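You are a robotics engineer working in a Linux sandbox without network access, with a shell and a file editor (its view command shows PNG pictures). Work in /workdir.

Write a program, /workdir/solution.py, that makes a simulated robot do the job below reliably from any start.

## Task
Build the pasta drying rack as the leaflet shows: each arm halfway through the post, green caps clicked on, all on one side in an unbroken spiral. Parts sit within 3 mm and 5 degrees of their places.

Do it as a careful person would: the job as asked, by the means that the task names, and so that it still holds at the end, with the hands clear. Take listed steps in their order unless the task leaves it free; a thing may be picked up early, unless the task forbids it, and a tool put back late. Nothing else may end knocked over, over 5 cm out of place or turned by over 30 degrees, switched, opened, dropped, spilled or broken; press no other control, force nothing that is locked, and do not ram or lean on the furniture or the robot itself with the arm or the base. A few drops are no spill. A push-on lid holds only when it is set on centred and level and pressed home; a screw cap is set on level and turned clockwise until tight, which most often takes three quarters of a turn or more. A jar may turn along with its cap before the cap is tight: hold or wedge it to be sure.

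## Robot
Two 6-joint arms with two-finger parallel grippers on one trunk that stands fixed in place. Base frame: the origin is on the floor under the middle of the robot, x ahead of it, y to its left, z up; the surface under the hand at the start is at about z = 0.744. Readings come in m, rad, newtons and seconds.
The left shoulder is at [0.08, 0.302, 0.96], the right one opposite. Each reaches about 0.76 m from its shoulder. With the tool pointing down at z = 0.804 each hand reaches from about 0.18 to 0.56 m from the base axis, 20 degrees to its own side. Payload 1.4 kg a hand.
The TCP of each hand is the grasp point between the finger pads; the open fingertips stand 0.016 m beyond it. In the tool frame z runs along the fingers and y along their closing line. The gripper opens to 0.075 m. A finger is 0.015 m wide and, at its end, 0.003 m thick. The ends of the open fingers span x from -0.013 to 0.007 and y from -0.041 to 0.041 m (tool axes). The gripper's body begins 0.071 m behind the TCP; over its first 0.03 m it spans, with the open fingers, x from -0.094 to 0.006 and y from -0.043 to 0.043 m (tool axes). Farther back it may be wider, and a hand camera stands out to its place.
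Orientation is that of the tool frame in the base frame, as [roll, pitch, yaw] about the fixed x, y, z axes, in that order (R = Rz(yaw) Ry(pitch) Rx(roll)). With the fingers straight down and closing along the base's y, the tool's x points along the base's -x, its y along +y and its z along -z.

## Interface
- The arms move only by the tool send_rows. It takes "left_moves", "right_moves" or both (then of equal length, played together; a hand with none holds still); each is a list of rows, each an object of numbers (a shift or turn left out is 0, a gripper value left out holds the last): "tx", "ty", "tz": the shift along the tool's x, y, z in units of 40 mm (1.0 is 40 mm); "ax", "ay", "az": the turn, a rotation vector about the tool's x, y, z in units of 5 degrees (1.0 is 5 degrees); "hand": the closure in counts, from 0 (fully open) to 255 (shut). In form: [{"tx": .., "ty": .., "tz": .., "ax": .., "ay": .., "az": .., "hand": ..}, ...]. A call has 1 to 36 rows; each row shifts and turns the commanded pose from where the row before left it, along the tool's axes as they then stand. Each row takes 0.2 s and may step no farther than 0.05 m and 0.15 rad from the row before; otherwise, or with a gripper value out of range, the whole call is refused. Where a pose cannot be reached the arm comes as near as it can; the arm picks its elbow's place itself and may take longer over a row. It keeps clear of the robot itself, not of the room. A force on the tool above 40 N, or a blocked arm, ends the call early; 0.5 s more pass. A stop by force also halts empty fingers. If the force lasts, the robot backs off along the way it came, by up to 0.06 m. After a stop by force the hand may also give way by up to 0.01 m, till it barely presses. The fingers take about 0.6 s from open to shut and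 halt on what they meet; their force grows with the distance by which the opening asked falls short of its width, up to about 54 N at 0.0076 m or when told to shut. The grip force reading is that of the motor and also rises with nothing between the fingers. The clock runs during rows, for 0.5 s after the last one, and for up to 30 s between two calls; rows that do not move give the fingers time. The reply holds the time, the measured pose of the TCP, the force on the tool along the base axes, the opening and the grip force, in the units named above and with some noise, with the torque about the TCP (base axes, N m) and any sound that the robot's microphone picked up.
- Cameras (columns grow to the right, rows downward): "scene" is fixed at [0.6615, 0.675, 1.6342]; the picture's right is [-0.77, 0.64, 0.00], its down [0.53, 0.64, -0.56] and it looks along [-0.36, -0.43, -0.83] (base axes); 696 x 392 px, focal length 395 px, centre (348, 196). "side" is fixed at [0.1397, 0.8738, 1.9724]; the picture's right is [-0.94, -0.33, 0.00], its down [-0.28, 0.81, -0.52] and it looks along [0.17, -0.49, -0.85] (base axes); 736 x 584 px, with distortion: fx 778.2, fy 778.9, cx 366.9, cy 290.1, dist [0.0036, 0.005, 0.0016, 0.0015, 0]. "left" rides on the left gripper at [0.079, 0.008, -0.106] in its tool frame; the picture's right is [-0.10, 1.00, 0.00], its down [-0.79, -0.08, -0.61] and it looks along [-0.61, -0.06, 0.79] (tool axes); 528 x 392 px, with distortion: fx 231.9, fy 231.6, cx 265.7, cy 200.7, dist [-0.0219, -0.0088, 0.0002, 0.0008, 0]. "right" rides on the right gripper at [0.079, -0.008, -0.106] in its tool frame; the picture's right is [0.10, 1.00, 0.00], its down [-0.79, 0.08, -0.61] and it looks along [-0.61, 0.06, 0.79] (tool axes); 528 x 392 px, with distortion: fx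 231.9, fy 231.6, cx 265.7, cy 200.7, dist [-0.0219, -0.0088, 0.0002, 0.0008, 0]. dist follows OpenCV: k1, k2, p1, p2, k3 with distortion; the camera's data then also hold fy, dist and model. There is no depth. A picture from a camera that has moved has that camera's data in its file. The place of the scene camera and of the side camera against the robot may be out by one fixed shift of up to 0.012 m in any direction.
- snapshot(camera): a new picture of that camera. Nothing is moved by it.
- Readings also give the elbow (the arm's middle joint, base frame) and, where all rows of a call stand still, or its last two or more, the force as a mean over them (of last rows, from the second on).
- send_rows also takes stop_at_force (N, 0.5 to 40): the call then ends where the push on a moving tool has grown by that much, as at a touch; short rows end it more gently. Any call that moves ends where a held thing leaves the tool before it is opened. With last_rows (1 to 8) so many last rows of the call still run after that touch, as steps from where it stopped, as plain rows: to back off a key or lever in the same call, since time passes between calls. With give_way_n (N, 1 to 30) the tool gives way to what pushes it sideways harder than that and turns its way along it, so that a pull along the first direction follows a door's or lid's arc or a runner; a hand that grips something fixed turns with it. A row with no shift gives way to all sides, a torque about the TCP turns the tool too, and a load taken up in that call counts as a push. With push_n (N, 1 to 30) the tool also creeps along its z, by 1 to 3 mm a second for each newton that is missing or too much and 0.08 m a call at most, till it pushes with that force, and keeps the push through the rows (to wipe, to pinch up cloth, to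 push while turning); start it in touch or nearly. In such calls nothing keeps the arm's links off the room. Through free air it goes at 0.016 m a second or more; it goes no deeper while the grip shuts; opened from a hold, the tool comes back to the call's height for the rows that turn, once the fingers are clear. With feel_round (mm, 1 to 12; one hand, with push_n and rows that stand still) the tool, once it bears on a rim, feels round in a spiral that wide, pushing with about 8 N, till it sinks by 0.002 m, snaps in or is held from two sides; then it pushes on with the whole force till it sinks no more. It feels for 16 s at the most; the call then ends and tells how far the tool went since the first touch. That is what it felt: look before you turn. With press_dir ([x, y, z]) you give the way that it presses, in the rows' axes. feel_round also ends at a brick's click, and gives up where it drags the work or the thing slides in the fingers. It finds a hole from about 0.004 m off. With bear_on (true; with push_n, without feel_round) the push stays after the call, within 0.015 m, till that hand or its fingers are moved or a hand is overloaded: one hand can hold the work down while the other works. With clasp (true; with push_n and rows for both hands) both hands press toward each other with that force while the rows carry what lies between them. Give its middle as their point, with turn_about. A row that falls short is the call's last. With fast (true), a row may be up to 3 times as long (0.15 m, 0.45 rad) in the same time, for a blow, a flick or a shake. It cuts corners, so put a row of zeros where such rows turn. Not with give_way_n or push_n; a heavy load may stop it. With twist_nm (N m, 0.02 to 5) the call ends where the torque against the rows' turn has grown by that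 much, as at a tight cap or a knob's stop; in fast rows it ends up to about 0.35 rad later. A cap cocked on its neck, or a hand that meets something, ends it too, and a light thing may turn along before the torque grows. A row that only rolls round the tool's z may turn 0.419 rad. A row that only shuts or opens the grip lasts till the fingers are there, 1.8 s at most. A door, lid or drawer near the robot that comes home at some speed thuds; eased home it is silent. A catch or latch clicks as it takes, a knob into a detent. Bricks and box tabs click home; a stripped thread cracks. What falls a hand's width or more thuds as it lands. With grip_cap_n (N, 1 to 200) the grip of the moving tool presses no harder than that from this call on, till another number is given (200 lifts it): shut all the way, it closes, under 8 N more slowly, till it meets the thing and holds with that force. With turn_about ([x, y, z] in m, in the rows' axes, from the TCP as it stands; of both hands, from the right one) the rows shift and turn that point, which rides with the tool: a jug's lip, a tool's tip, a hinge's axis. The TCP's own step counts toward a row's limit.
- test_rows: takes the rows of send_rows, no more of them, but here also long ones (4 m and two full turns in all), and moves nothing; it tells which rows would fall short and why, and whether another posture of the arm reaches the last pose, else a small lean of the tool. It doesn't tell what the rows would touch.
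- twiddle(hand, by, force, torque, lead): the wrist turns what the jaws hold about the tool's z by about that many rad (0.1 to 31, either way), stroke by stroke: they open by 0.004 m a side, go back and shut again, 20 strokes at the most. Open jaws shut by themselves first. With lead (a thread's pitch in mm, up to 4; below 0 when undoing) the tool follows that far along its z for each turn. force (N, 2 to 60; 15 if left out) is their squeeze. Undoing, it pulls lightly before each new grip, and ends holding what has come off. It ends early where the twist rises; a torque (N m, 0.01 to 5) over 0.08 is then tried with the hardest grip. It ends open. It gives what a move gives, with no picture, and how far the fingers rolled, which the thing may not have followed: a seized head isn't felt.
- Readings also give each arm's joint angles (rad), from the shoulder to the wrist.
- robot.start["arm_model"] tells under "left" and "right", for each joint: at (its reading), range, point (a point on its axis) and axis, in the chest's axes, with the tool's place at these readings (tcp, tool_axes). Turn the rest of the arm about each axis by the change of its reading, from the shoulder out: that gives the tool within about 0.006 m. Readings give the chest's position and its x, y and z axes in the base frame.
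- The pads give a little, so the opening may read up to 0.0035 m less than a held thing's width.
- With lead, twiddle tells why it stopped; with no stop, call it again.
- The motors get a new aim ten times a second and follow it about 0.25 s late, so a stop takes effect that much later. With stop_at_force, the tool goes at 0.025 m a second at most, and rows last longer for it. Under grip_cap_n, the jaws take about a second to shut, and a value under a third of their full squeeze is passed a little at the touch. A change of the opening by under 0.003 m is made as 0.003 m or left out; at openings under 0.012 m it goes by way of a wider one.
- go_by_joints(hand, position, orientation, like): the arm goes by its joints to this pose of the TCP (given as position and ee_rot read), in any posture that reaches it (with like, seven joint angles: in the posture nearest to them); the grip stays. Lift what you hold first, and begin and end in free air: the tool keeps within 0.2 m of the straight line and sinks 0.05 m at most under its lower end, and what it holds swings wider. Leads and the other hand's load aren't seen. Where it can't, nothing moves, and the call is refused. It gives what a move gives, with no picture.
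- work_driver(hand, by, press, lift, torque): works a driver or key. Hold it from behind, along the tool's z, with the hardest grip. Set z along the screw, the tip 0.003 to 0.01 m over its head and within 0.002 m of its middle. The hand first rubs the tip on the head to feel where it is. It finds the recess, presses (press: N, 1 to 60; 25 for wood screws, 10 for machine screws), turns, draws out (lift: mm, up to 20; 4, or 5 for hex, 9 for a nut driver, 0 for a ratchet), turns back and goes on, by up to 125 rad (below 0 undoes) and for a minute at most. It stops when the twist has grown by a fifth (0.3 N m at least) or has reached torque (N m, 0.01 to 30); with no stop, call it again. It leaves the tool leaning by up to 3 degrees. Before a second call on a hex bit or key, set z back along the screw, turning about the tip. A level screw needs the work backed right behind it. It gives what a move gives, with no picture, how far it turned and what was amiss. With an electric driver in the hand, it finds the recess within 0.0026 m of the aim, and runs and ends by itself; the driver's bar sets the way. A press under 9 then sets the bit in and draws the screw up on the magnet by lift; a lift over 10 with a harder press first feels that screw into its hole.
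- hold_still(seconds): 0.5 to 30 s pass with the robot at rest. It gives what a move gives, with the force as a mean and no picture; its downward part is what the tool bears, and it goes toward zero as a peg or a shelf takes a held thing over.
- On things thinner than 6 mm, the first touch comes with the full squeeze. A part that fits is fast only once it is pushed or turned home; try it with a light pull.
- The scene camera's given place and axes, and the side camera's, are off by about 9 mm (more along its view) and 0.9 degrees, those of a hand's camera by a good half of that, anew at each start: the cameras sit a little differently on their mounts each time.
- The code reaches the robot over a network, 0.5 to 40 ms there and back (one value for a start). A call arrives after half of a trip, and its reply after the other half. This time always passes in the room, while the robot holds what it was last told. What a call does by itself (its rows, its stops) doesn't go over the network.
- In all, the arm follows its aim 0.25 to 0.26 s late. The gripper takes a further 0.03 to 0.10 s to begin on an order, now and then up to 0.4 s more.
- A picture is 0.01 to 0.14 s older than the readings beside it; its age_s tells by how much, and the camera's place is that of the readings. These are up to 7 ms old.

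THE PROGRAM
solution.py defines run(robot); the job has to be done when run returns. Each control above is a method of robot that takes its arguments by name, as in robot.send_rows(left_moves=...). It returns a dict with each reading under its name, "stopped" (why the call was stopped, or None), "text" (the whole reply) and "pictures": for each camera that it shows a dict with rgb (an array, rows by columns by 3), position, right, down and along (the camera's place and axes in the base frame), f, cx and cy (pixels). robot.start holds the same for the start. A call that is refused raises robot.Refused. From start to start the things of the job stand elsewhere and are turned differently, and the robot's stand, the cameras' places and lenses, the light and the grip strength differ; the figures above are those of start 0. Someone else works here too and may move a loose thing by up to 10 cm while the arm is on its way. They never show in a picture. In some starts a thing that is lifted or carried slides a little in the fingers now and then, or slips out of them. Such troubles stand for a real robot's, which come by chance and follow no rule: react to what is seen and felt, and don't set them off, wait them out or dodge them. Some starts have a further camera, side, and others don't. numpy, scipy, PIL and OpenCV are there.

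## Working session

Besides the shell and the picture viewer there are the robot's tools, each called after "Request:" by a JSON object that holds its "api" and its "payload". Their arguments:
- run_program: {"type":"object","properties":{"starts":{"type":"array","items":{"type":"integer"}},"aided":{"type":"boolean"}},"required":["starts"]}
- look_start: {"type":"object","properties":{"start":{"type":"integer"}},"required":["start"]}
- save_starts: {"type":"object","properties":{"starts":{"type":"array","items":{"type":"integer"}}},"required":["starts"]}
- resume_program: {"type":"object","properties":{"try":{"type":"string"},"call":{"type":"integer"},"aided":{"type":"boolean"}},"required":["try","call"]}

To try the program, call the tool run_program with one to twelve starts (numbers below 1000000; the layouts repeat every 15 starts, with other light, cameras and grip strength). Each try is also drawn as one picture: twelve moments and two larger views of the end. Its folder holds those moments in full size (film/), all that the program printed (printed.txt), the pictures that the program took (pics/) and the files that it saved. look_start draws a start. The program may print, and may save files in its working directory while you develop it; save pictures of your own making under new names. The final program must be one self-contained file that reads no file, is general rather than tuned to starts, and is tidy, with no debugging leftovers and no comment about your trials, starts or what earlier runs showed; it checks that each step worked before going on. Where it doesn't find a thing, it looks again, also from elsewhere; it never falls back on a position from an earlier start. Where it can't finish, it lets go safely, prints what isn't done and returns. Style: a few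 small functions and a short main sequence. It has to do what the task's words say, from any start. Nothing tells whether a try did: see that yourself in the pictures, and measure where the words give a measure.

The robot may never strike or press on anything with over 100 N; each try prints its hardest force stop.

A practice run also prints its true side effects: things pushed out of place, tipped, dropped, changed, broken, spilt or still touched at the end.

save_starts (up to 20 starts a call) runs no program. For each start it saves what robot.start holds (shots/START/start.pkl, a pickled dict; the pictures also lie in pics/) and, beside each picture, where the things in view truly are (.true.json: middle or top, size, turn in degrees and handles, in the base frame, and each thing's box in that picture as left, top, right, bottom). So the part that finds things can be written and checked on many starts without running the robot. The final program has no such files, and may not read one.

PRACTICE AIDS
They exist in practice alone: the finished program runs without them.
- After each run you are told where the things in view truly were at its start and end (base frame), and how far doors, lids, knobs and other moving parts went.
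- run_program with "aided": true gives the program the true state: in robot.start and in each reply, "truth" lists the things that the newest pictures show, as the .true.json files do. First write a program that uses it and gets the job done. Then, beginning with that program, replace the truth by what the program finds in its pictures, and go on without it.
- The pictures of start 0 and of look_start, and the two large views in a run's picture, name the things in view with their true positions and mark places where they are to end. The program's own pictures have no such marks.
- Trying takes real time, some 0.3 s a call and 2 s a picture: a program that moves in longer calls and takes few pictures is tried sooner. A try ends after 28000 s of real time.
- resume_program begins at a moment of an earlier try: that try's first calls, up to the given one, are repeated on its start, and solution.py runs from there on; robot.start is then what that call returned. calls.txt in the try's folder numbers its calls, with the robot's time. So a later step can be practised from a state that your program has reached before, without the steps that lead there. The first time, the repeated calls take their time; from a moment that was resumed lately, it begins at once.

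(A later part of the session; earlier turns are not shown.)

```bash
cd /workdir && cat src/i_handling.py; cat src/d_armmodel.py
```

```text
# ---------------------------------------------------------------- taking and letting go

OPENING, POST_OPENING = 0.044, 0.068
OTHER = {LEFT: RIGHT, RIGHT: LEFT}


def opening(name):
    return POST_OPENING if name == "post" else OPENING


def best_of(options, merit, what, enough=0.02):
    """The option with the most merit beyond its cost; options come as (cost, option)."""
    best, best_value = None, -np.inf
    for cost, option in sorted(options, key=lambda pair: pair[0]):
        if enough - cost <= best_value:
            break
        value = min(merit(option), enough)
        if value > 0.003 and value - cost > best_value:
            best, best_value = option, value - cost
            note = round(value / MM), round(cost / MM)  # DEV
    if best is None:
        raise NoWay("no way to " + what)
    LOG('  best', what, note)  # DEV
    return best


def best_roll(space, poses, what, wished=lambda roll: ROOMY):
    """The roll of a round thing, in degrees, that makes the tool poses which depend on it easiest."""
    def merit(roll):
        now = space.merit(*poses(roll))
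        return now > 0 and min(now, max(wished(roll), 0.006))

    rolls = [(-0.004 * leeway(space.limb.angles(poses(roll)[0])), roll) for roll in range(0, 360, 10)]
    return best_of(rolls, merit, what)


def rod_grasp(along, pitch, roll, pinch=PINCH / 2):
    """A tool pose, in a rod's frame, that pinches it so far along it, leaning toward its far end."""
    return pose(along * MM * Z, roll * DEG * Z) @ pose(turn=pitch * DEG * Y) @ pose(-pinch)


def from_the_top(T):
    """The roll, in degrees, with which a grasp comes down on a rod that has this pose."""
    return heading(-T[2, :2]) / DEG


def holding(world, hand, name, grasp):
    """The world as it would be with this thing in the hand."""
    world = world.copy()
    world.put(name, hand, inv(grasp))
    return world


def tool_for(world, hand, name, wanted):
    """The tool pose that gives the thing in the hand the wanted pose."""
    return wanted @ inv(world[name]) @ world[hand]


def later_space(rig, hand, world, width=OPENING):
    """The room for the open hand, leaving aside its load and the other arm, which will make way."""
    return rig.space(hand, world=world, width=width, without=[*world.parts(hand), *world.bodies(OTHER[hand] + " foot")])


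def picking_merit(space, T):
    return space.merit(raised(T, 0.008), backed(T), raised(T))


def take_hold(rig, hand, name, grasp):
    """Shuts the fingers on a thing, looking on the way whether it is still in its place."""
    world, planned = rig.world, rig.world[name] @ grasp
    rig.grip(hand, opening(name))
    for moved in (2, 1):
        rig.travel(hand, backed(world[name] @ grasp))
        rig.check(hand, [name], moved, if_in_view=True)
        if norm(offset(planned, world[name] @ grasp)[:3]) > 0.02:
            rig.doubtful.add(name)
            raise Setback(name + " has moved")
        if norm(offset(world[hand], backed(world[name] @ grasp))[:3]) < 0.012:
            break
    rig.glide(hand, backed(world[name] @ grasp, 0.025), speed=0.05)
    rig.check(hand, [name], 0.5, if_in_view=True)
    rig.glide(hand, world[name] @ grasp, speed=0.05)
    rig.settle(hand, world[name] @ grasp, world[name] @ grasp, (2, 1, 1.5))
    if not EMPTY < rig.grip(hand, 0) < (2 * (POST_RADIUS if name == "post" else CAP_RADIUS) + 2) * MM:
        raise Setback(f"the {hand} fingers did not get hold of {name}")


def centre_in_fingers(world, hand, name):
    """Takes in that the pads hold a round thing squarely and midway between them."""
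    world.attach(name, hand)
    world.loosen(name, spread((0.7, 2, 0.7), (2, 1, 2)), about=world[hand] @ pose(PINCH))
    held = inv(world[hand]) @ world[name]
    axis = held[:3, 2]
    pinched = held[:3, 3] + axis * ((PINCH - held[:3, 3]) @ axis)
    squared = pose(pinched * [1, 0, 1], np.cross(axis, unit(axis * [1, 0, 1]))) @ pose(-pinched)
    world.constrain(name, hand, world[hand] @ squared @ held, spread((99, 0.3, 99), (0.3, 99, 99)),
                    world[hand] @ pose(pinched, np.arctan2(axis[0], axis[2]) * Y))


def pick(rig, hand, name, grasp):
    """Takes a thing off the table or its rest."""
    park(rig, OTHER[hand])
    take_hold(rig, hand, name, grasp)
    rig.world.frames[name].seat, rig.taken_from[name] = None, rig.world[name]
    centre_in_fingers(rig.world, hand, name)
    withdraw(rig, hand, raised(rig.world[hand]))


def bring(rig, hand, wanted):
    """Carries the held thing to a pose, and makes up for any slip in the fingers that shows there."""
    world, name = rig.world, rig.held(hand)
    for _ in range(2):
        rig.travel(hand, tool_for(world, hand, name, wanted))
        rig.check(hand, [name], 3.5)
        if norm(offset(world[hand], tool_for(world, hand, name, wanted)) / spread(15, 7)) < 1:
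            return


def withdraw(rig, hand, T):
    rig.limbs[hand].refuge = T
    rig.glide(hand, T)


def let_go(rig, hand):
    """Eases any push, opens the fingers and draws them back."""
    world, limb, name = rig.world, rig.limbs[hand], rig.held(hand)
    if limb.push[1].any() or not limb.aim_known:
        rig.glide(hand, world[hand], push=TOUCHING)
    if name:
        rig.release(name)
    rig.grip(hand, POST_OPENING if limb.width > 0.03 else OPENING)
    withdraw(rig, hand, backed(world[hand]))


def feel_in(rig, hand, target, entry, tip, depth, force, views=()):
    """Dabs the held thing at an opening until it goes in; there its frame tip meets the target's frame entry.

    Given cross views, the other hand watches; as a miss rocks the target, it takes both anew after every second."""
    world, name, camera = rig.world, rig.held(hand), OTHER[hand] if views else hand
    for attempt in range(12):
        aside = 0.7 * np.sqrt(max(attempt - 2, 0)) * np.array([np.cos(2.4 * attempt), np.sin(2.4 * attempt), 0])

        def tool(deep, twist=0):
            place = pose((aside + deep * Z) * MM, twist * DEG * Z)
            return tool_for(world, hand, name, world[target] @ entry @ place @ inv(tip))

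        rig.limbs[hand].refuge, fresh_views = tool(-25), () if attempt % 2 else views
        for view, moved, gap in zip(fresh_views, (1.5, 0.2), (12, 8)):
            rig.travel(camera, view)
            review_slide(world, rig.check(camera, [name, target], moved), name)
            rig.glide(hand, tool(-gap))
        rig.glide(hand, tool(-5))
        rig.check(camera, [name, target], 1.5 if attempt and not fresh_views else 0.5)
        if rig.settle(hand, tool(-3), world[target] @ entry, (0.8, 0.8, 2)) > 6:
            break
        before = offset(world[target] @ entry, world[name] @ tip)  # DEV
        rig.glide(hand, tool(3), push=TOUCHING)
        touch = offset(world[target] @ entry, world[name] @ tip)  # DEV
        push = (world[name] @ tip)[:3, 3], force * (world[target] @ entry)[:3, 2]
        rig.glide(hand, tool(3, 3), tool((3 + depth) / 2, -3), tool(depth), push=push)
        blind = offset(world[target] @ entry, world[name] @ tip)  # DEV
        rig.check(camera, [name, target], 3)
        reached = offset(world[target] @ entry, world[name] @ tip)
        LOG('   dab', before[:3] / MM, touch[:3] / MM, blind[:3] / MM, reached / spread(1, 1))  # DEV
        if reached[2] > 3.5 * MM and norm(reached[:2]) < 6 * MM:
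            return
        rig.glide(hand, tool(-25 if views and attempt % 2 else -5))
    raise Setback(f"{name} and {target} did not go together")


def meetings(rig, grasps):
    """Tool poses for both hands, with their costs, in which they have these grasps of one rod in front of the chest."""
    def tools(hand, place):
        poses = [place @ pose(turn=roll * DEG * Z) @ grasps[hand] for roll in range(0, 360, 15)]
        return [(-0.006 * slack, T) for T in poses if (slack := leeway(rig.limbs[hand].angles(T))) > 0.1]

    middle = pose(-(grasps[LEFT][2, 3] + grasps[RIGHT][2, 3]) / 2 * Z)
    for x, z, slope in itertools.product((0.38, 0.33), (0.97, 1.05, 1.13), (0, -35, 35, -70, 70)):
        place = pose([x, 0, z], (slope + 90 * np.sign(grasps[RIGHT][2, 3] - grasps[LEFT][2, 3])) * DEG * X) @ middle
        for (left_cost, left), (right_cost, right) in itertools.product(tools(LEFT, place), tools(RIGHT, place)):
            yield 0.01 * (z - x) + 5e-5 * abs(slope) + left_cost + right_cost, {LEFT: left, RIGHT: right}


def hand_over(rig, giver, *grasps, later_merit=lambda grasp: ROOMY):
    """Passes a rod from one hand to the other, which takes it with one of these grasps, from whichever side suits."""
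    world, name, taker = rig.world, rig.held(giver), OTHER[giver]
    held = inv(world[name]) @ world[giver]
    spaces = {hand: later_space(rig, hand, world, opening(name)) for hand in HANDS}

    def merit(option):
        poses = {hand: (T, backed(T)) for hand, T in option[1].items()}
        left, right = (Group(spaces[hand].swept(*poses[hand])) for hand in HANDS)
        apart = left.gap(right, ROOMY) - 0.015
        each = (spaces[hand].merit(*poses[hand]) for hand in HANDS)
        return apart > 0 and min(apart, loaded.merit(poses[giver][0]) / 2, *each)

    def taking_grasp():
        def rolled(roll):
            return pose(turn=roll * DEG * Z) @ grasp

        return rolled(best_roll(rig.space(taker, width=opening(name)),
                                lambda roll: (world[name] @ rolled(roll), backed(world[name] @ rolled(roll))),
                                "take over " + name, wished=lambda roll: later_merit(rolled(roll))))

    park(rig, taker)
    loaded = rig.space(giver)
    options = [(cost, (grasp, tools)) for grasp in grasps for cost, tools in meetings(rig, {giver: held, taker: grasp})]
    grasp, tools = best_of(options, merit, "hand over " + name, 0.018)
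    rig.travel(giver, tools[giver])
    rig.check(giver, [name], 3)
    rig.grip(taker, opening(name))
    rig.travel(taker, backed(world[name] @ taking_grasp()))
    rig.check(taker, [name], 2, if_in_view=True)
    take_hold(rig, taker, name, taking_grasp())
    centre_in_fingers(world, taker, name)
    let_go(rig, giver)
    park(rig, giver)


def resting(world, hand, tilt):
    """A stance on the table for the held thing, tilted by so many degrees, in which the fingers close level."""
    name = world.on(hand)[0]
    stance = pose(turn=tilt * DEG * Y) @ pose(turn=(np.pi / 2 - heading((inv(world[name]) @ world[hand])[:3, 1])) * Z)
    return raised(stance, -apply(stance, world.frames[name].shape.points)[:, 2].min())


def bare_places(rig, name, stance, near, barred=False):
    """Poses, with their costs, in which a thing can rest on a bare part of the table near a point."""
    world = rig.world
    busy = grown(footprint(world.bodies("table").values()) | ~rig.terrain.bare, 0.025) | barred
    spots = GRID[::4, ::4][~busy[::4, ::4]]
    places = [(0.03 * norm(spot - near), world["table"] @ pose([*spot, 0], turn * DEG * Z) @ stance)
              for spot in spots[np.argsort(norm(spots - near, axis=1))[:300]] for turn in range(0, 360, 15)]
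    return [(cost, T) for cost, T in places if not busy[cells(apply(T, world.frames[name].shape.points))].any()]


def put_down(rig, hand, places):
    """Sets the held thing down in the best of these places."""
    world, limb, name = rig.world, rig.limbs[hand], rig.held(hand)
    space, grasp = rig.space(hand, width=opening(name), without=[name]), inv(world[name]) @ world[hand]
    places = [(cost + 0.002 * np.abs(limb.angles(place @ grasp)[4:]).sum(), place) for cost, place in places]
    place = best_of(places, lambda place: picking_merit(space, place @ grasp), "put down " + name, 0.007)
    bring(rig, hand, raised(place))
    rig.glide(hand, tool_for(world, hand, name, raised(place, 0.008)))
    rig.glide(hand, tool_for(world, hand, name, raised(place, -0.003)), speed=0.02, push=TOUCHING)
    rests = inv(world["table"]) @ place
    rests[:2, 3] = world[name][:2, 3]
    world.put(name, "table", rests)
    let_go(rig, hand)
    rig.check(hand, [name], 4)


def put_back(rig, hand):
    """Returns the held thing to where it was taken from, or else lays it near there."""
    name = rig.held(hand)
    place = rig.taken_from[name]
    park(rig, OTHER[hand])
    rig.doubtful.add(name)
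    try:
        put_down(rig, hand, [(0, place @ pose(turn=roll * DEG * Z)) for roll in range(0, 360, 15)])
    except NoWay:
        rig.fallen.add(name)
        put_down(rig, hand, [option for tilt in (90, -90) for option in
                             bare_places(rig, name, resting(rig.world, hand, tilt), place[:2, 3], racks_ground(rig))])
# ---------------------------------------------------------------- the robot's true shape

JOINT_DOUBT = np.array([0.3, 0.8, 0.3, 2.2, 2.2, 2.2])
SAG = np.array([0, 0.9, 0.55, 3.0, 6.7, 0]) * DEG
STICTION = np.array([0.12, 0.3, 0.28, 0.2, 0.2, 0.18]) * DEG
STIFFNESS = np.array([80, 80, 80, 10, 10, 10])
BACKLASH = 0.12 * DEG
TOUCHING = np.zeros(3), np.zeros(3)


def tool_reading(reply, hand):
    return pose(reply[hand + "_position"], Rotation.from_euler("xyz", reply[hand + "_ee_rot"]).as_rotvec())


def torques(poses, point, force):
    """The joint torques from a force (base axes) at a point (tool axes), given the poses of links and tool."""
    links = np.array(poses[:6])
    moments = np.cross(apply(poses[6], point) - links[:, :3, 3], force)
    return np.einsum("ni,nij,nj->n", moments, links[:, :3, :3], JOINT_AXIS)


def sag(q):
    """How far each joint bends under the hand's weight."""
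    return SAG * torques(link_poses(pose(), q), [-0.044, 0, -0.09], -Z)


class Limb:
    """One robot arm in the world: its motors' angles, bent by sag, backlash and the estimated errors."""

    def __init__(self, world, hand, reading, camera_pose):
        self.world, self.hand, self.aim, self.aim_known = world, hand, reading, False
        self.q, self.slack, self.width = joints(FOOT[hand], reading), 0.0, 0.075
        self.wanted, self.lead, self.trim = self.q, np.zeros(6), np.zeros(6)
        self.push, self.refuge, self.shut, self.sighted = TOUCHING, None, False, False
        self.mount = inv(reading) @ camera_pose
        self.links = [f"{hand} link {i}" for i in range(6)]
        world.put(hand + " foot", None, FOOT[hand], spread((8, 8, 5), (0.4, 1.4, 0.3)))
        for i, parent in enumerate([hand + " foot"] + self.links[:-1]):
            world.put(self.links[i], parent, pose(), spread(0, JOINT_AXIS[i] * JOINT_DOUBT[i]), LINKS[i])
        world.put(hand, self.links[-1], TCP, shape=PALM)
        world.put(hand + " camera", hand, self.mount, spread((4, 4, 8), 0.4), CAMERA)
        for side, shape in FINGERS.items():
            world.put(f"{hand} finger {side}", hand, pose(), shape=shape)
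        self.follow(reading)
        world.constrain(hand, None, reading, spread(6, 5), reading)

    def follow(self, reading):
        """Takes in a new reading of the tool's pose; the farther the arm went, the less its fine error holds."""
        q = joints(FOOT[self.hand], reading)
        self.slack = np.clip(self.slack - 0.5 * (q[0] - self.q[0]), -BACKLASH, BACKLASH)
        for name, at, axis, angle in zip(self.links, JOINT_AT, JOINT_AXIS, q + sag(q) + self.slack * np.eye(6)[0]):
            self.world.read(name, pose(at, axis * angle))
        open_fingers(self.world, self.hand, self.width)
        moved = min(np.abs(q - self.q).max() / (8 * DEG), 1)
        if moved == 1:
            self.world.put(self.hand, self.links[-1], TCP)
        self.world.loosen(self.hand, spread(0.3, 0.08) * np.sqrt(moved))
        self.world.loosen(self.hand, spread(0, 0.06 * Z) * moved**0.25, about=FOOT[self.hand])
        self.q = q

    def sight(self, picture):
        """Takes in the pose that comes with a picture; the first good view of the fingers places the camera."""
        self.follow(picture.given_pose @ inv(self.mount))
        if not self.sighted and self.width > 0.07:
            shares = fit(self.world, picture, [f"{self.hand} finger {side}" for side in FINGERS], needed=0.75)
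            self.sighted = min(shares.values(), default=0) >= 0.75

    def offsets(self):
        return np.array([cv2.Rodrigues(self.world.frames[name].local[:3, :3])[0][:, 0] @ axis
                         for name, axis in zip(self.links, JOINT_AXIS)])

    def angles(self, T):
        """The motors' angles that truly bring the tool to this pose."""
        q = joints(self.world[self.hand + " foot"], T @ inv(self.world.frames[self.hand].local) @ TCP)
        return q - self.offsets() - sag(q)

    def poses(self, q):
        """The true poses of links and tool at these angles of the motors."""
        return link_poses(self.world[self.hand + " foot"], q + self.offsets() + sag(q))

    def nearest(self, T):
        """Angles within the joints' range that bring the tool to a pose, or nearly."""
        q = self.angles(T)
        if leeway(q) > 0:
            return q
        best = least_squares(lambda q: offset(T, self.poses(q)[-1]) / spread(12, 6),
                             np.clip(q, JOINT_MIN + 0.01, JOINT_MAX - 0.01), bounds=(JOINT_MIN, JOINT_MAX), max_nfev=30)
        if norm(best.fun) > 1:
            raise Setback(f"the {self.hand} arm cannot reach that far")
        return best.x

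    def strain(self, q, point, force):
        """How far the soft joints must aim beyond q to bear the load and exert a force at a point (tool axes)."""
        poses, to_tool = self.poses(q), inv(self.world[self.hand])
        loads = [(apply(to_tool @ T, shape.centre), shape.weight * Z)
                 for shape, T in self.world.bodies(self.hand).values() if shape.weight]
        return sum(torques(poses, *load) for load in [*loads, (point, poses[-1][:3, :3] @ force)]) / STIFFNESS

    def aims(self, path, push=None):
        """Where the motors must aim to pass these angles in spite of friction, load and drift.

        A push is a point and a force, which then ride with the tool."""
        to_tool, aims = inv(self.world[self.hand]), []
        point, force = push or TOUCHING
        point, force = apply(to_tool, point) if force.any() else self.push[0], to_tool[:3, :3] @ force
        ramp = int(norm(force - self.push[1]) / 3) + 1
        for i in range(max(len(path), ramp)):
            before, self.wanted = self.wanted if i else self.q, path[min(i, len(path) - 1)]
            self.lead = np.clip(self.lead + self.wanted - before, -STICTION, STICTION)
            pushed = force + (self.push[1] - force) * max(0, 1 - (i + 1) / ramp)
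            aims.append(self.wanted + self.lead + self.trim + self.strain(self.wanted, point, pushed))
        self.push = point, force
        return np.clip(aims, JOINT_MIN - 0.02, JOINT_MAX + 0.02)

    def line(self, poses):
        """Joint angles along straight lines from where the tool is through these poses."""
        poses = [self.world[self.hand], *poses]
        path = np.array([self.nearest(between(A, B, share))
                         for A, B in zip(poses, poses[1:]) for share in np.linspace(0, 1, 12)])
        return path + self.q - path[0]

    def lag(self):
        """Roughly how far the hand is from where it was last sent."""
        miss = offset(self.poses(self.q)[-1], self.poses(self.wanted)[-1]) * np.repeat([1, 0.2], 3)
        return min(norm(miss), span(self.q, self.wanted))

    def learn_drift(self):
        self.trim = np.clip(self.trim + 0.5 * np.clip(self.wanted - self.q, -0.6 * DEG, 0.6 * DEG), -DEG, DEG)


def open_fingers(world, hand, width):
    for side in FINGERS:
        world.read(f"{hand} finger {side}", pose(side * width / 2 * Y))
```

```bash
cd /workdir && cat > tmp/crop.py <<'E'
import sys,cv2,numpy as np,glob
run=sys.argv[1]; ims=[]
for n in sys.argv[2:]:
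    f=glob.glob(f'/workdir/runs/{run}/pics/{n}_*.png')[0]
    im=cv2.imread(f)[120:250,200:330]
    im=np.clip(255*(im/255.)**0.6,0,255).astype(np.uint8)
    im=cv2.resize(im,None,fx=3.5,fy=3.5,interpolation=cv2.INTER_CUBIC); cv2.putText(im,n,(3,14),0,.5,(0,255,255),1); ims.append(im)
while len(ims)%4: ims.append(ims[0]*0)
cv2.imwrite('/workdir/tmp/a.png',np.vstack([np.hstack(ims[i:i+4]) for i in range(0,len(ims),4)]))
E
python3 tmp/crop.py 042_start64513 1075 1080 1085 1102 885 890 894 903 936 941 949 958
```

```text
(no output)
```

View /workdir/tmp/a.png

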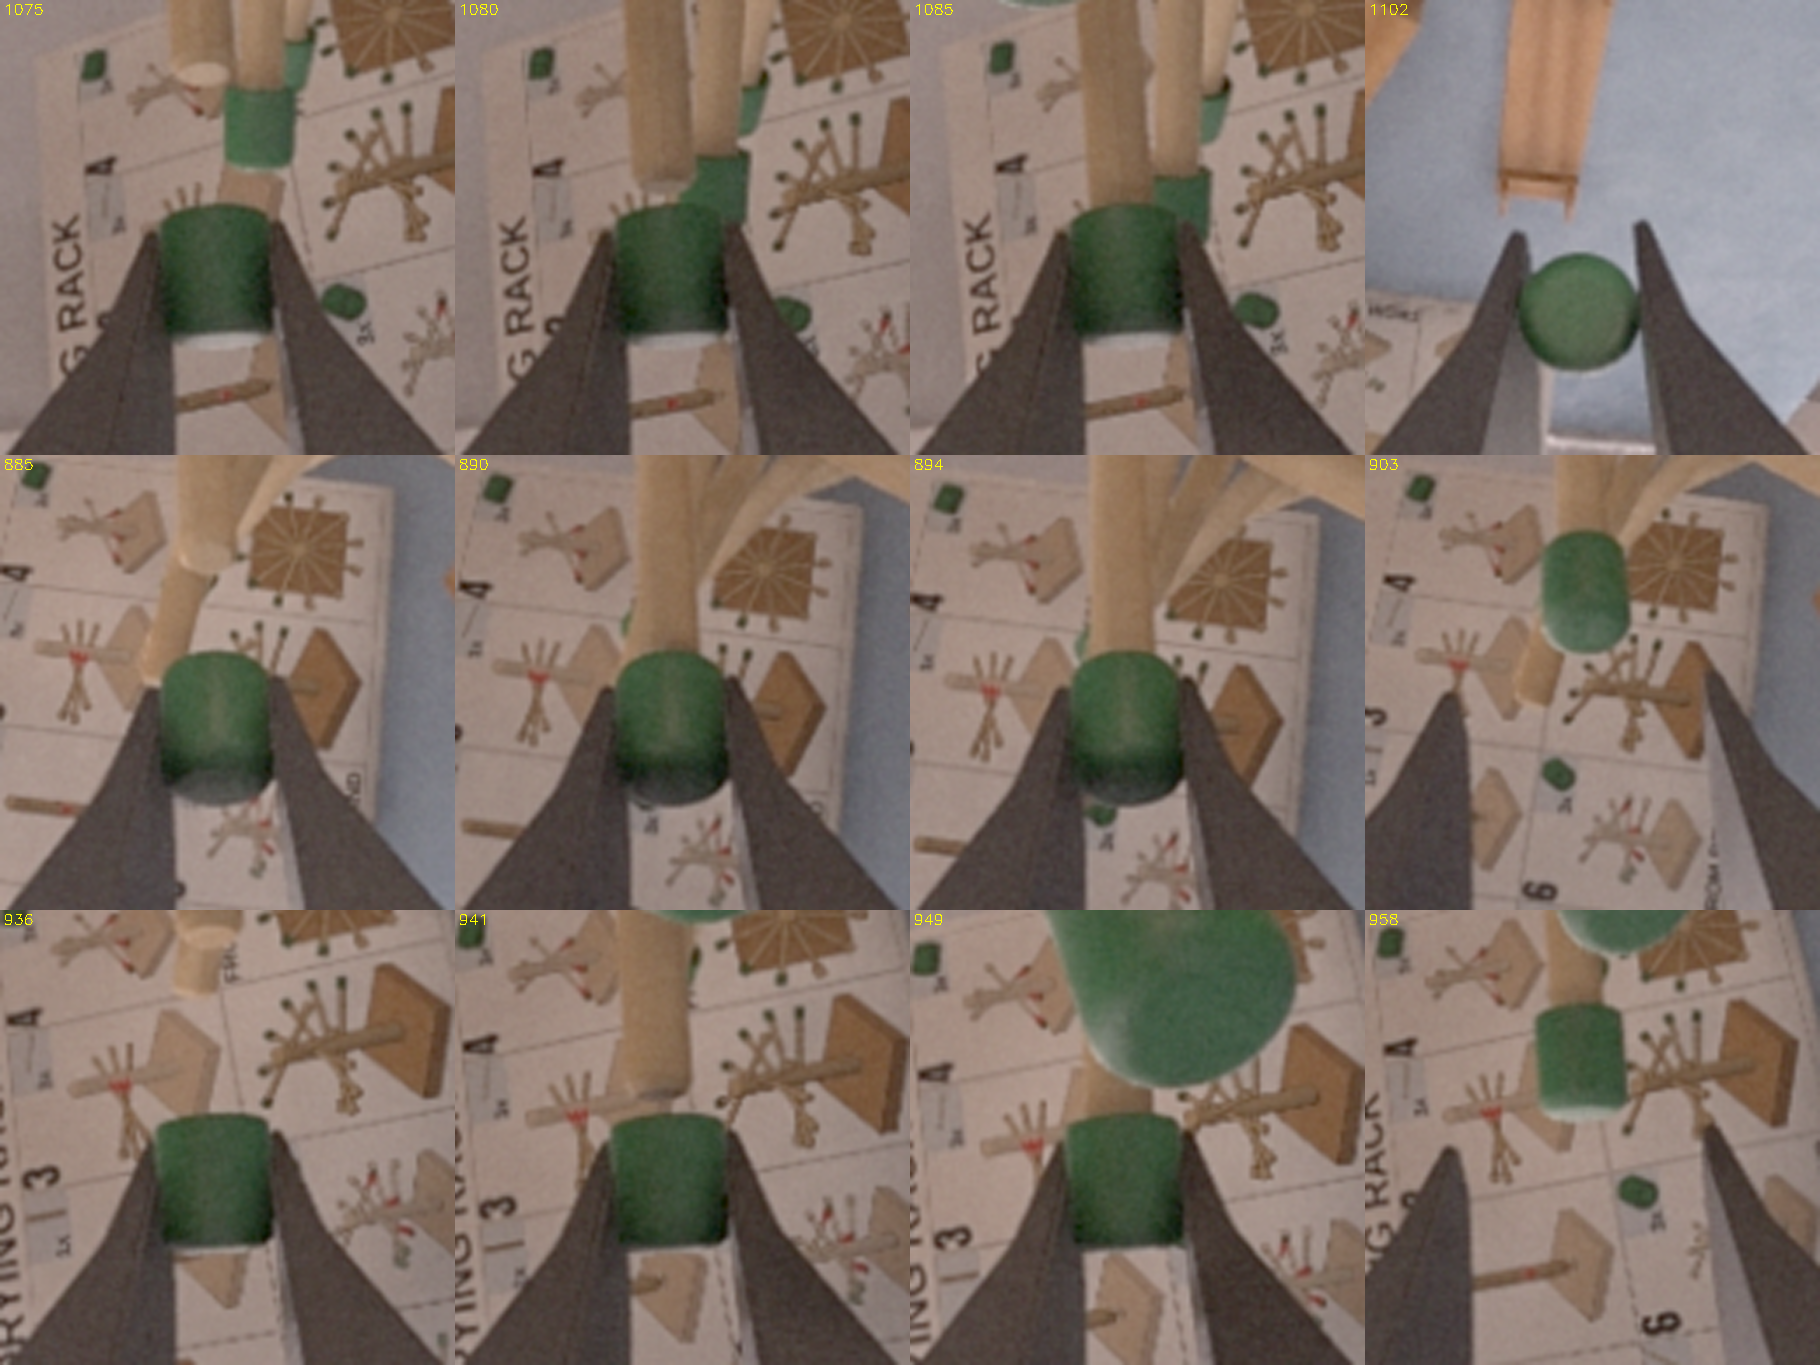

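```bash
cd /workdir && cat src/h_survey.py; cat src/f_plan.py; cat src/z_dev.py; ls dev
```

```text
# ---------------------------------------------------------------- the survey

AS_LAID_OUT = {"arm rest": functools.partial(level_guesses, all_round(pose(), 2)),
               "base": functools.partial(level_guesses, all_round(pose(BASE_THICK * MM * Z), 4)),
               "post": functools.partial(level_guesses, lying(POST, 33, 90)),
               **dict.fromkeys(CAPS, functools.partial(cap_guesses, [STANDING]))}
CAP_STANCES = [STANDING, STANDING @ pose(turn=np.pi * X), *all_round(ON_ITS_SIDE, 18)]
SIDE = {LEFT: 1, RIGHT: -1}
PARKING = [(20, 0.23, 1.06, 76), (25, 0.33, 1.1, 50), (25, 0.37, 1.1, 60)]
LOOKOUTS = [(0, 0.27, 1.08, 72), (-25, 0.4, 1.1, 60), (10, 0.42, 1.08, 62), (-40, 0.3, 1.04, 80),
            (30, 0.28, 1.04, 80), (-10, 0.48, 1.02, 66)]


def lookout(hand, outward, reach, height, pitch):
    """A tool pose high over the table, turned outward from straight ahead."""
    yaw = SIDE[hand] * outward * DEG
    at = FOOT[hand][:3, 3] * (X + Y) + [reach * np.cos(yaw), reach * np.sin(yaw), height]
    return tool_pose(at, yaw, pitch * DEG)


def park(rig, *hands):
    """Takes hands out of the way, to the first place that has room for them and what they hold."""
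    for hand in hands:
        space, places = rig.space(hand), [lookout(hand, *place) for place in PARKING + LOOKOUTS]
        rig.travel(hand, next((T for T in places if space.merit(T) > 0.003), places[0]))


def missing(world, names):
    return [name for name in names if world[name][0, 3] < -1]


def need(world, names):
    if missing(world, names):
        raise Setback("not found: " + ", ".join(missing(world, names)))


def at_hand(world, names):
    """Those of some like parts whose places are known; there has to be one."""
    known = [name for name in names if not missing(world, [name])]
    need(world, known or names)
    return known


def loose_things(rig):
    """The things that are neither held nor built in, each with a function that guesses where it may have got to."""
    anyhow = {**AS_LAID_OUT,
              **dict.fromkeys(["post", *ARMS], functools.partial(rod_guesses, rig.terrain, rig.taken_from)),
              **dict.fromkeys(CAPS, functools.partial(cap_guesses, [STANDING, *all_round(ON_ITS_SIDE, 5)]))}
    return {name: guesses for name, guesses in anyhow.items()
            if rig.world.frames[name].parent in ("table", "arm rest") and rig.world.parts(name)}


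def review(rig, picture, shares, name, guesses):
    """Forgets a thing that is plainly not where it was, and seeks a better place for one that shows only poorly."""
    world, parts = rig.world, rig.world.parts(name)
    share = np.median([shares.get(part, 1) + 0.1 * marks_shown(world, picture, part) for part in parts])
    if share > 0.92 or missing(world, [name]):
        return
    steep, visible = unit(world[picture.camera][:3, 3] - world[name][:3, 3])[2] > 0.6, in_view(world, picture, parts[0])
    if share < 0.4 and steep and visible > 0.7:
        LOG('   forget', name)  # DEV
        world.put(name, "table", NOWHERE)
    elif name in rig.doubtful.difference(CAPS):
        second = world.copy()
        found = find(second, picture, name, guesses, max(share + 0.05, 0.78, 1.45 - visible), rig.taken_from.get(name))
        if found and not agree(world[parts[-1]], second[parts[-1]], 0.1):
            LOG('   flip', name, share, 1)  # DEV
            world.become(second)


def review_slide(world, picture, rod):
    """Takes in that a rod has slid in its hole or the fingers, if it shows better and no less of it shows that way."""
    before = slid_to_fit(world, picture, rod, 0)[0]
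    share, slid = slid_to_fit(world, picture, rod, 40)
    as_much = share * in_view(slid, picture, rod) > 0.9 * before * in_view(world, picture, rod)
    if as_much and share > max(before + 0.1, 0.7):
        LOG('   slid', rod, share, offset(world[rod], slid[rod])[2] / MM)  # DEV
        world.become(slid)


def agree(A, B, length):
    """Whether two poses have the same z axis, so far to either side."""
    return all(norm(apply(A - B, end * length * Z)) < 0.015 for end in (-1, 1))


def study(rig, picture, wanted):
    """Sets a picture's camera by the things already known, then looks in it for the missing ones."""
    world = rig.world
    shares = fit(world, picture, world.parts())
    camera_set = max(shares.values(), default=0) >= 0.5
    for name in filter(world.parts, wanted if camera_set else ()):
        review(rig, picture, shares, name, wanted[name])
    for cap, double in itertools.combinations(CAPS, 2):
        if double in wanted and agree(world[cap], world[double], 0):
            world.put(double, "table", NOWHERE)
    for name in missing(world, wanted):
        if name not in world.on("arm rest") + missing(world, CAPS)[1:]:
            rig.doubtful.add(name)
            needed = 0.75 if name in ARMS else 0.7
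            camera_set |= find(world, picture, name, wanted[name], needed, rig.taken_from.get(name))
    if "post" in rig.taken_from and missing(world, ["post"]):
        find_post_in_socket(world, picture)
    if shares.get("post", 0) >= 0.5 and not rig.threaded and world.frames["post"].parent not in HANDS:
        roll_post_to_its_holes(world, picture)
    if camera_set:
        for arm in rig.threaded.values():
            if rig.doubtful.intersection(world.parts(arm)):
                review_slide(world, picture, arm)
        rig.terrain.add(world, picture)


def survey(rig, wanted, least_views=0):
    """Looks from more and more places until the wanted things are found."""
    park(rig, *HANDS)
    for camera in sorted(rig.casts, key=lambda camera: (camera in HANDS, camera)):
        study(rig, rig.picture(camera), wanted)
    for count, (place, hand) in enumerate(itertools.product(LOOKOUTS, HANDS)):
        if count >= least_views and not missing(rig.world, wanted):
            return
        if rig.space(hand).merit(lookout(hand, *place)) > 0.01:
            rig.travel(hand, lookout(hand, *place))
            study(rig, rig.picture(hand), wanted)


def close_views(rig, name, points, distances):
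    """Pictures of a thing from two sides and from above, taken by the nearer hand as far as it can."""
    views = []
    for hand in sorted(HANDS, key=lambda hand: norm(rig.world[name][:3, 3] - FOOT[hand][:3, 3])):
        with contextlib.suppress(NoWay):
            for pitches in [(40, 55), (40, 55), (70, 85)][len(views):]:
                views.append(rig.look_from(hand, name, points, distances, pitches, views))
                yield rig.picture(hand)
        park(rig, hand)


def examine_cap(rig, cap):
    """Finds out whether a cap stands, as is likely unless it has fallen, or is upside down or lies, and which way."""
    world, doubt, scores = rig.world, spread((6, 6, 1.5), 7 * Z), np.zeros(len(CAP_STANCES))
    spot = pose(world.frames[cap].local[:3, 3] - CAP_HALF * MM * Z)
    for picture in close_views(rig, cap, [0 * Z], (0.16, 0.19, 0.24, 0.3)):
        fit(world, picture, [name for name in world.parts() if name not in rig.doubtful])
        scores += [try_guess(world.copy(), picture, cap, spot, stance, doubt) - 0.4 for stance in CAP_STANCES]
        scores[0] += 0.03 if cap in rig.fallen else 0.13
        LOG('   stance', cap, scores.argmax(), np.int32(scores * 100))  # DEV
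    world.put(cap, "table", spot @ CAP_STANCES[scores.argmax()] if scores.max() >= 0 else NOWHERE)
    world.loosen(cap, doubt / 2, about=pose(world[cap][:3, 3]))


def examine_rod(rig, name):
    """Finds out just how a rod lies, and forgets it if it does not show from close by."""
    world, middle, score = rig.world, rig.world.frames[name].shape.centre, 0
    for picture in close_views(rig, name, [middle - 0.12 * Z, middle + 0.12 * Z], (0.24, 0.3)):
        world.loosen(name, spread(3, 1))
        study(rig, picture, {name: loose_things(rig)[name]})
        score += fit(world.copy(), picture, [name]).get(name, 0) - 0.65
        LOG('   rod', name, round(score, 2))  # DEV
    if score < 0:
        rig.lose(name)


def still_threaded(rig, arm):
    """Whether the pictures that show the post also show an arm in it; while that is in doubt, closer ones are taken."""
    world, score, closer = rig.world, 0, close_views(rig, arm, [-0.12 * Z, 0.12 * Z], (0.24, 0.3))
    for picture in itertools.chain(map(rig.picture, rig.casts), closer):
        if fit(world, picture, world.parts()).get("post", 0) >= 0.5 and in_view(world, picture, arm) > 0.5:
            score += slid_to_fit(world, picture, arm, 40)[0] - 0.5
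            LOG('   threaded', arm, round(score, 2))  # DEV
        if score > 0.55:
            break
    return score >= 0


def look_again(rig, least_views=0):
    """Finds whatever has fallen or been moved, and looks closely at how it lies."""
    world = rig.world
    world.unsettle(set(world.parts("table")) - set(missing(world, world.parts())), 2)
    rig.doubtful.add("base")
    survey(rig, loose_things(rig), least_views)
    for k, arm in list(rig.threaded.items()):
        if arm in rig.doubtful and not world.on(arm) and not still_threaded(rig, arm):
            world.frames[rig.threaded.pop(k)].seat = None
            rig.lose(arm)
            survey(rig, loose_things(rig))
    for name in sorted(rig.doubtful):
        if name != "base" and name in world.on("table") and not missing(world, [name]):
            park(rig, *HANDS)
            (examine_cap if name in CAPS else examine_rod)(rig, name)
        rig.doubtful.remove(name)
    need(world, ["base", "post"])
    if "post" in world.on("base") and not rig.threaded:
        stand_post(world, seated_quarter(world))
# ---------------------------------------------------------------- keeping clear

LEVERS = np.array([0.55, 0.55, 0.45, 0.3, 0.25, 0.2])
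ROOMY = 0.04


def leeway(q):
    """The angle that the tightest joint has left; it counts for less where it hardly moves the tool."""
    left = np.minimum(q - JOINT_MIN, JOINT_MAX - q)
    left[2] *= min(1, 0.25 + 0.6 * abs(q[2] - JOINT_MIN[2]))
    left[[3, 5]] *= min(1, 2.5 * np.cos(q[4]) ** 2 + 0.3)
    return left.min()


def span(a, b):
    """Roughly how far hand and load travel between two sets of joint angles."""
    return norm((a - b) * LEVERS, axis=-1)


class Group:
    """Bodies that are tested for their distance from others together."""

    def __init__(self, bodies):
        self.bodies = [(shape, inv(T), apply(T, shape.centre)) for shape, T in bodies]
        self.points = [apply(T, shape.points) for shape, T in bodies]
        self.centres = np.array([centre for _, _, centre in self.bodies]).reshape(-1, 3)
        self.radii = np.array([shape.radius for shape, _ in bodies])

    def gap(self, other, limit):
        near = norm(self.centres[:, None] - other.centres, axis=2) < self.radii[:, None] + other.radii + limit
        for first, second, pairs in ((self, other, near), (other, self, near.T)):
            for i in np.flatnonzero(pairs.any(1)):
                shape, to_body, _ = first.bodies[i]
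                points = apply(to_body, np.vstack(list(itertools.compress(second.points, pairs[i]))))
                limit = min(solid.distance(points, limit) for solid in shape.solids)
        return limit


class Space:
    """The room that one arm has, with what it holds, among everything else."""

    def __init__(self, limb, terrain, width=None, without=(), world=None, reserved=()):
        world = (world or limb.world).copy()
        open_fingers(world, limb.hand, limb.width if width is None else width)
        bodies = {name: body for name, body in world.bodies().items() if name not in without}
        riders = [name for name in bodies if world.rides_on(name, limb.hand)]
        others = [name for name in bodies if not world.rides_on(name, limb.hand + " foot")]
        scene = list(world.bodies("table")) + world.parts()
        self.limb, self.ground = limb, terrain.height + world["table"][2, 3]
        self.riders = [(bodies[name][0], inv(world[limb.hand]) @ bodies[name][1]) for name in riders]
        self.things = Group([bodies[name] for name in others if name in scene])
        self.robot = Group([bodies[name] for name in others if name not in scene] + list(reserved))

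    def swept(self, *poses):
        """The bodies of hand and forearm at these tool poses."""
        chains = [self.limb.poses(self.limb.angles(T)) for T in poses]
        return [body for *links, tool in chains
                for body in [(shape, tool @ T) for shape, T in self.riders] + list(zip(LINKS, links))[2:4]]

    def above_ground(self, points):
        return (points[:, 2] - self.ground[cells(points)]).min(initial=ROOMY)

    def clearance(self, q):
        """The least distance between the arm at these joint angles and anything else."""
        if leeway(q) < 0:
            return leeway(q) - ROOMY
        *links, tool = self.limb.poses(q)
        hand, links = [(shape, tool @ T) for shape, T in self.riders], list(zip(LINKS, links))
        arm = Group(hand + links[2:4])
        gap = arm.gap(self.things, self.above_ground(np.vstack(arm.points)))
        gap = arm.gap(self.robot, gap + 0.015) - 0.015
        return Group(hand).gap(Group(links[:2]), gap + 0.015) - 0.015

    def merit(self, *poses):
        """How well the arm can take these tool poses; above 0 if it can without touching anything."""
        angles = [self.limb.angles(T) for T in poses]
        slack = 0.15 * min(map(leeway, angles))
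        return slack - ROOMY if slack < 0 else min(slack, *map(self.clearance, angles))

    def route(self, goal):
        """Joint angles to pass on a clear way to the goal, found by growing trees from both ends."""
        ends = np.array([self.limb.q, goal])
        least = np.array([self.clearance(q) for q in ends]) - 0.002
        if least[1] < -0.002:
            raise NoWay(f"the {self.limb.hand} arm has no room where it is to go")

        def reach(a, b):
            share, last = 0.0, a
            while True:
                q = a + (b - a) * share
                gap = self.clearance(q)
                if gap < min(0.02, *(least + 0.06 * span(q, ends))):
                    return last
                if share == 1:
                    return b
                share, last = min(1, share + max(0.8 * gap, 0.006) / max(span(a, b), 1e-6)), q

        trees, random = [[[ends[0]]], [[ends[1]]]], np.random.default_rng(0)
        for tree, end in zip(trees, ends):
            T = self.limb.poses(end)[-1]
            tree += [[end, reach(end, self.limb.angles(out))] for out in (backed(T), raised(T), raised(backed(T)))]
        for turn in range(600):
            target = ends[1] if turn == 0 else np.clip(random.normal(ends[turn % 2], 0.5), JOINT_MIN, JOINT_MAX)
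            for tree in trees[::-1 if turn % 2 else 1]:
                branch = min(tree, key=lambda path: span(path[-1], target))
                target = reach(branch[-1], target)
                tree.append(branch + [target])
            if trees[0][-1][-1] is trees[1][-1][-1]:
                return shortened(trees[0][-1] + trees[1][-1][::-1], reach)
        raise Setback(f"the {self.limb.hand} arm finds no clear way")


def shortened(path, reach):
    """Cuts the corners of a path wherever the way is clear."""
    for _ in range(2):
        rest = [a + (b - a) * share for a, b in zip(path, path[1:]) for share in (0.33, 0.67, 1) if span(a, b) > 0]
        path = path[:1]
        while rest:
            far = next(i for i in reversed(range(len(rest))) if i == 0 or reach(path[-1], rest[i]) is rest[i])
            path, rest = path + [rest[far]], rest[far + 1:]
        path.reverse()
    return path
import sys; sys.path.insert(0, '/workdir/dev')
import harness; harness.install(globals())
__pycache__
acc.py
all.sh
at.sh
build.py
cal.py
callof.py
calls.py
cfg.py
cfg_drop.py
cfg_miss.py
chk.py
dabs.py
e
ed.py
fitkin.py
geo.py
harness.py
kin.py
last.py
lay.py
lay2.py
lint.py
log.sh
mock.py
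moved.py
ov.py
pics.py
rep.sh
rep2.sh
sheet.py
slips.py
sol.py
t1.py
t10.py
t11.py
t12.py
t13.py
t14.py
t15.py
t16.py
t17.py
t18.py
t19.py
t2.py
t20.py
t21.py
t22.py
t23.py
t24.py
t25.py
t26.py
t27.py
t3.py
t30.py
t31.py
t32.py
t33.py
t34.py
t35.py
t36.py
t37.py
t38.py
t39.py
t4.py
t40.py
t41.py
t41.sh
t42.py
t43.py
t5.py
t50.py
t51.py
t52.py
t53.py
t54.py
t55.py
t56.py
t57.py
t58.py
t59.py
t6.py
t60.py
t61.py
t62.py
t63.py
t64.py
t65.py
t66.py
t67.py
t7.py
t70.py
t71.py
t72.py
t73.py
t8.py
t9.py
t90.py
t91.py
t92.py
t93.py
t94.py
view.py
zoom.py
```

```bash
cd /workdir && cat dev/harness.py; cat dev/dabs.py; sed -n 1,200p src/b_shapes.py | grep -n "^[A-Z_, ]* = " ; ls runs | wc -l; ls runs/*/out.txt | wc -l
```

```text
"""dev logging for real runs: out.txt, shots.pkl (pictures+world before fit), ck_*.pkl checkpoints; cfg.py chooses steps/resume"""
import pickle,sys,os,time,traceback,numpy as np,cv2,copy,runpy
def install(G):
    G=G['run'].__globals__; globals().update({k:v for k,v in G.items() if k[:2]!='__'})
    G['run']=lambda robot:run_dev(G,robot)
def short(n): return ''.join(w[0] if not w[-1].isdigit() else w for w in n.split())
def wstate(w): return {n:(f.parent,f.reading,f.local,f.seat) for n,f in w.frames.items()},w.covariance.copy()
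def wload(w,st):
    for n,v in st[0].items(): f=w.frames[n]; f.parent,f.reading,f.local=v[:3]; f.seat=v[3] if len(v)>3 else None
    w.covariance=np.array(st[1],float); w.known={}
class Spy:
    def __init__(s,robot): s.r=robot; s.start=robot.start; s.n=0; s.truth=robot.start.get('truth'); s.Refused=robot.Refused; s.t=0
    def __getattr__(s,name):
        def call(**kw):
            r=getattr(s.r,name)(**kw); s.n+=1; s.truth=r.get('truth') or s.truth; s.t=r.get('time_s',s.t)
            if name!='snapshot' and hasattr(s,'rig'): pickle.dump(dict(n=s.n,name=name,kw=kw,r={k:v for k,v in r.items() if k!='pictures'},aim={h:l.aim for h,l in s.rig.limbs.items()}),s.calls); s.calls.flush()
            if name=='snapshot': s.pic=r['pictures'][kw['camera']]; return r
            if name=='hold_still' and not r['stopped']: return r
            h=kw.get('hand') or ('left' if 'left_moves' in kw else 'right'); rows=kw.get(h+'_moves',[])
            ex=[l for l in r['text'].split('\n') if l and not l.startswith(('left_','right_','time_s','chest','left joints','right joints'))]
            print(f"    #{s.n} t{s.t:.0f} {name[:4]} {h[0]} n{len(rows)}",*[k for k in kw if k[-5:]!='moves' and name=='send_rows'],np.array(r[h+'_position'])*1e3,'F',r[h+'_ft_force'],'w',r[h+'_grip_width'],*(['!!',ex] if ex else []),*(['STOP',r['stopped']] if r['stopped'] else []))
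            return r
        return call
def errors(w,th,names):
    out=[]
    for n in names:
        T=[t for t in th or [] if t['name'].endswith(n.split()[0])]
        if not T: continue
        c=apply(w[n],w.frames[n].shape.centre); t=min(T,key=lambda t:norm(c-t['centre']))
        if norm(c-t['centre'])<.04 or n in('base','post'): out.append(f"{short(n)}{np.round((c-t['centre'])/MM).astype(int).tolist()}".replace(' ','')+(f"y{t['yaw']:.0f}t{t['tilt']:.0f}" if n in('base','post') else ''))
    return ' '.join(out)
def run_dev(G,robot):
    np.set_printoptions(precision=1,suppress=True,linewidth=200)
    cfg=runpy.run_path('/workdir/dev/cfg.py'); out=sys.stdout; sys.stdout=open('out.txt','w',buffering=1)
    spy=Spy(robot); S=int(os.getcwd().split('start')[-1].split('_')[0]); first=0; cur=[0]; t0=time.time()
    if cfg.get('RESUME'):
        d=os.path.dirname(cfg['RESUME']); st=pickle.load(open(cfg['RESUME'],'rb')); spy.start=pickle.load(open(d+'/start.pkl','rb'))
    pickle.dump(dict(spy.start),open('start.pkl','wb'))
    rig=spy.rig=Rig(spy); spy.calls=open('calls.pkl','wb'); shots=open('shots.pkl','wb'); G['LOG']=print
    if cfg.get('RESUME'):
        wload(rig.world,st['world']); rig.__dict__.update(st['rig']); rig.terrain.__dict__.update(st['terrain']); first=st['step']; spy.n=st['n']
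        for h in HANDS: rig.limbs[h].__dict__.update(st[h])
    def checkpoint(rig,tag):
        st=dict(world=wstate(rig.world),rig={k:v for k,v in rig.__dict__.items() if k not in('robot','world','terrain','limbs')},terrain=rig.terrain.__dict__,step=cur[0],n=spy.n)
        for h in HANDS: st[h]={k:v for k,v in rig.limbs[h].__dict__.items() if k!='world'}
        st['rig']['reply']=dict(rig.reply); pickle.dump(st,open(f'ck_{spy.n}_{tag}.pkl','wb'))
    G['CHECKPOINT']=checkpoint; pic0=Rig.picture; fit0=G['fit']; depth=[0]
    def picture(self,camera):
        p=pic0(self,camera); a,b=wstate(self.world); pickle.dump(dict(n=spy.n,cam=camera,pic=spy.pic,world=(a,b.astype(np.float32)),truth=spy.truth),shots); shots.flush(); return p
    def fit(w,p,names,*a,**k):
        depth[0]+=1
        try: sh=fit0(w,p,names,*a,**k)
        finally: depth[0]-=1
        if w is rig.world and not depth[0]:
            key=[n for n in sh if w.frames[n].parent in HANDS or n in('base','post')]; sh0=sh; sh={n:v for n,v in sh.items() if n in key or v<.5 or w.rides_on(n,'base')}
            print(f'   see#{spy.n}',p.camera[:5],' '.join(f'{short(n)}:{v*100:.0f}' for n,v in sh.items()),'|',errors(w,spy.truth,key)); sh=sh0
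        return sh
    Rig.picture=picture; G['fit']=fit
    try:
        if 'setup' in cfg: cfg['setup'](G,rig,spy,S)
        if 'experiment' in cfg: cfg['experiment'](G,rig,spy,S); return
        for i,(step,*args) in list(enumerate(STEPS))[first:cfg.get('LAST')]:
            cur[0]=i; print(f'STEP {i} {step.__name__} {args} call {spy.n} t {spy.t:.0f} real {time.time()-t0:.0f}'); checkpoint(rig,f'step{i}')
            persist(rig,step,*args)
        cur[0]+=1; checkpoint(rig,'end'); print('END',file=out)
    except Exception as e:
        traceback.print_exc(file=sys.stdout); print('FAILED step',cur[0],repr(e)[:150],file=out)
import glob,re,sys
for f in sorted(glob.glob(f'/workdir/runs/{sys.argv[1]}_*/out.txt')):
    out=[];cur=None
    for l in open(f):
        m=re.match(r'  best (thread|put on|seat)',l)
        if m: cur=[m[1][0],0,'']; out.append(cur)
        if cur and l.startswith('   dab'): cur[1]+=1
        if cur and not cur[1] and cur[0]=='t' and re.match(r'   see#\d+ right',l): m=re.search(r' p:(\d+)',l); cur[2]='' if m and int(m[1])>=50 else '*'
    print(f[18:28],' '.join(f'{a}{b}{c}' for a,b,c in out if b))
56:BASE_HALF, BASE_THICK, SOCKET_HALF = 100, 36, 12.5
57:POST_RADIUS, POST_TOP, TENON_HALF, TENON_LENGTH = 19, 269, 12, 26
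58:HOLE_RADIUS, HOLE_HEIGHTS, HOLE_TURNS = 6.5, 122 + 24 * np.arange(6), np.arange(15, 180, 30) * DEG
59:ARM_RADIUS, ARM_TIP, ARM_END = 6, 132, 140
60:CAP_RADIUS, CAP_HALF = 10, 11
109:WOOD, GREEN, BLACK, BLUE = range(4)
110:BASE = Shape([box((-BASE_HALF, BASE_HALF), (-BASE_HALF, BASE_HALF), (-BASE_THICK, 0))], WOOD, socket_rim())
111:POST = Shape([rod(POST_RADIUS, 0, POST_TOP, (0, 2)),
114:ARM = Shape([rod(ARM_RADIUS, -ARM_TIP, ARM_TIP, (0, 1)),
116:CAP = Shape([rod(CAP_RADIUS, -CAP_HALF, CAP_HALF, (1, 2))], GREEN)
117:POST_REST, ARM_REST = cradle(90, 27, 33), cradle(95, 126, 20)
118:TRUNK = Shape([box((-150, 160), (-430, 430), (700, 855), 20), box((-150, 115), (-380, 380), (855, 890), 20),
120:FINGER_SECTIONS = (16, -6, 5, 2.9), (3, -18, 6, 4.4), (-12, -28, 6.5, 6.8), (-50, -52, 7, 22), (-71, -94, 7, 27)
121:FINGERS = {side: finger(side, FINGER_SECTIONS) for side in (-1, 1)}
122:PALM = Shape([box((-94, 6), (-45, 45), (-92, -71), 8), rod(31, -200, -85, sides=10, spacing=8, centre=(-44, 0, 0)),
125:PINCH = np.array([-0.002, 0, 0.007])
126:CAMERA = Shape([box((-12, 12), (-12, 12), (-24, -2), 6)])
127:LINKS = [Shape([box((-45, 55), (-50, 50), (-70, 35), 12)]),
208
143
```

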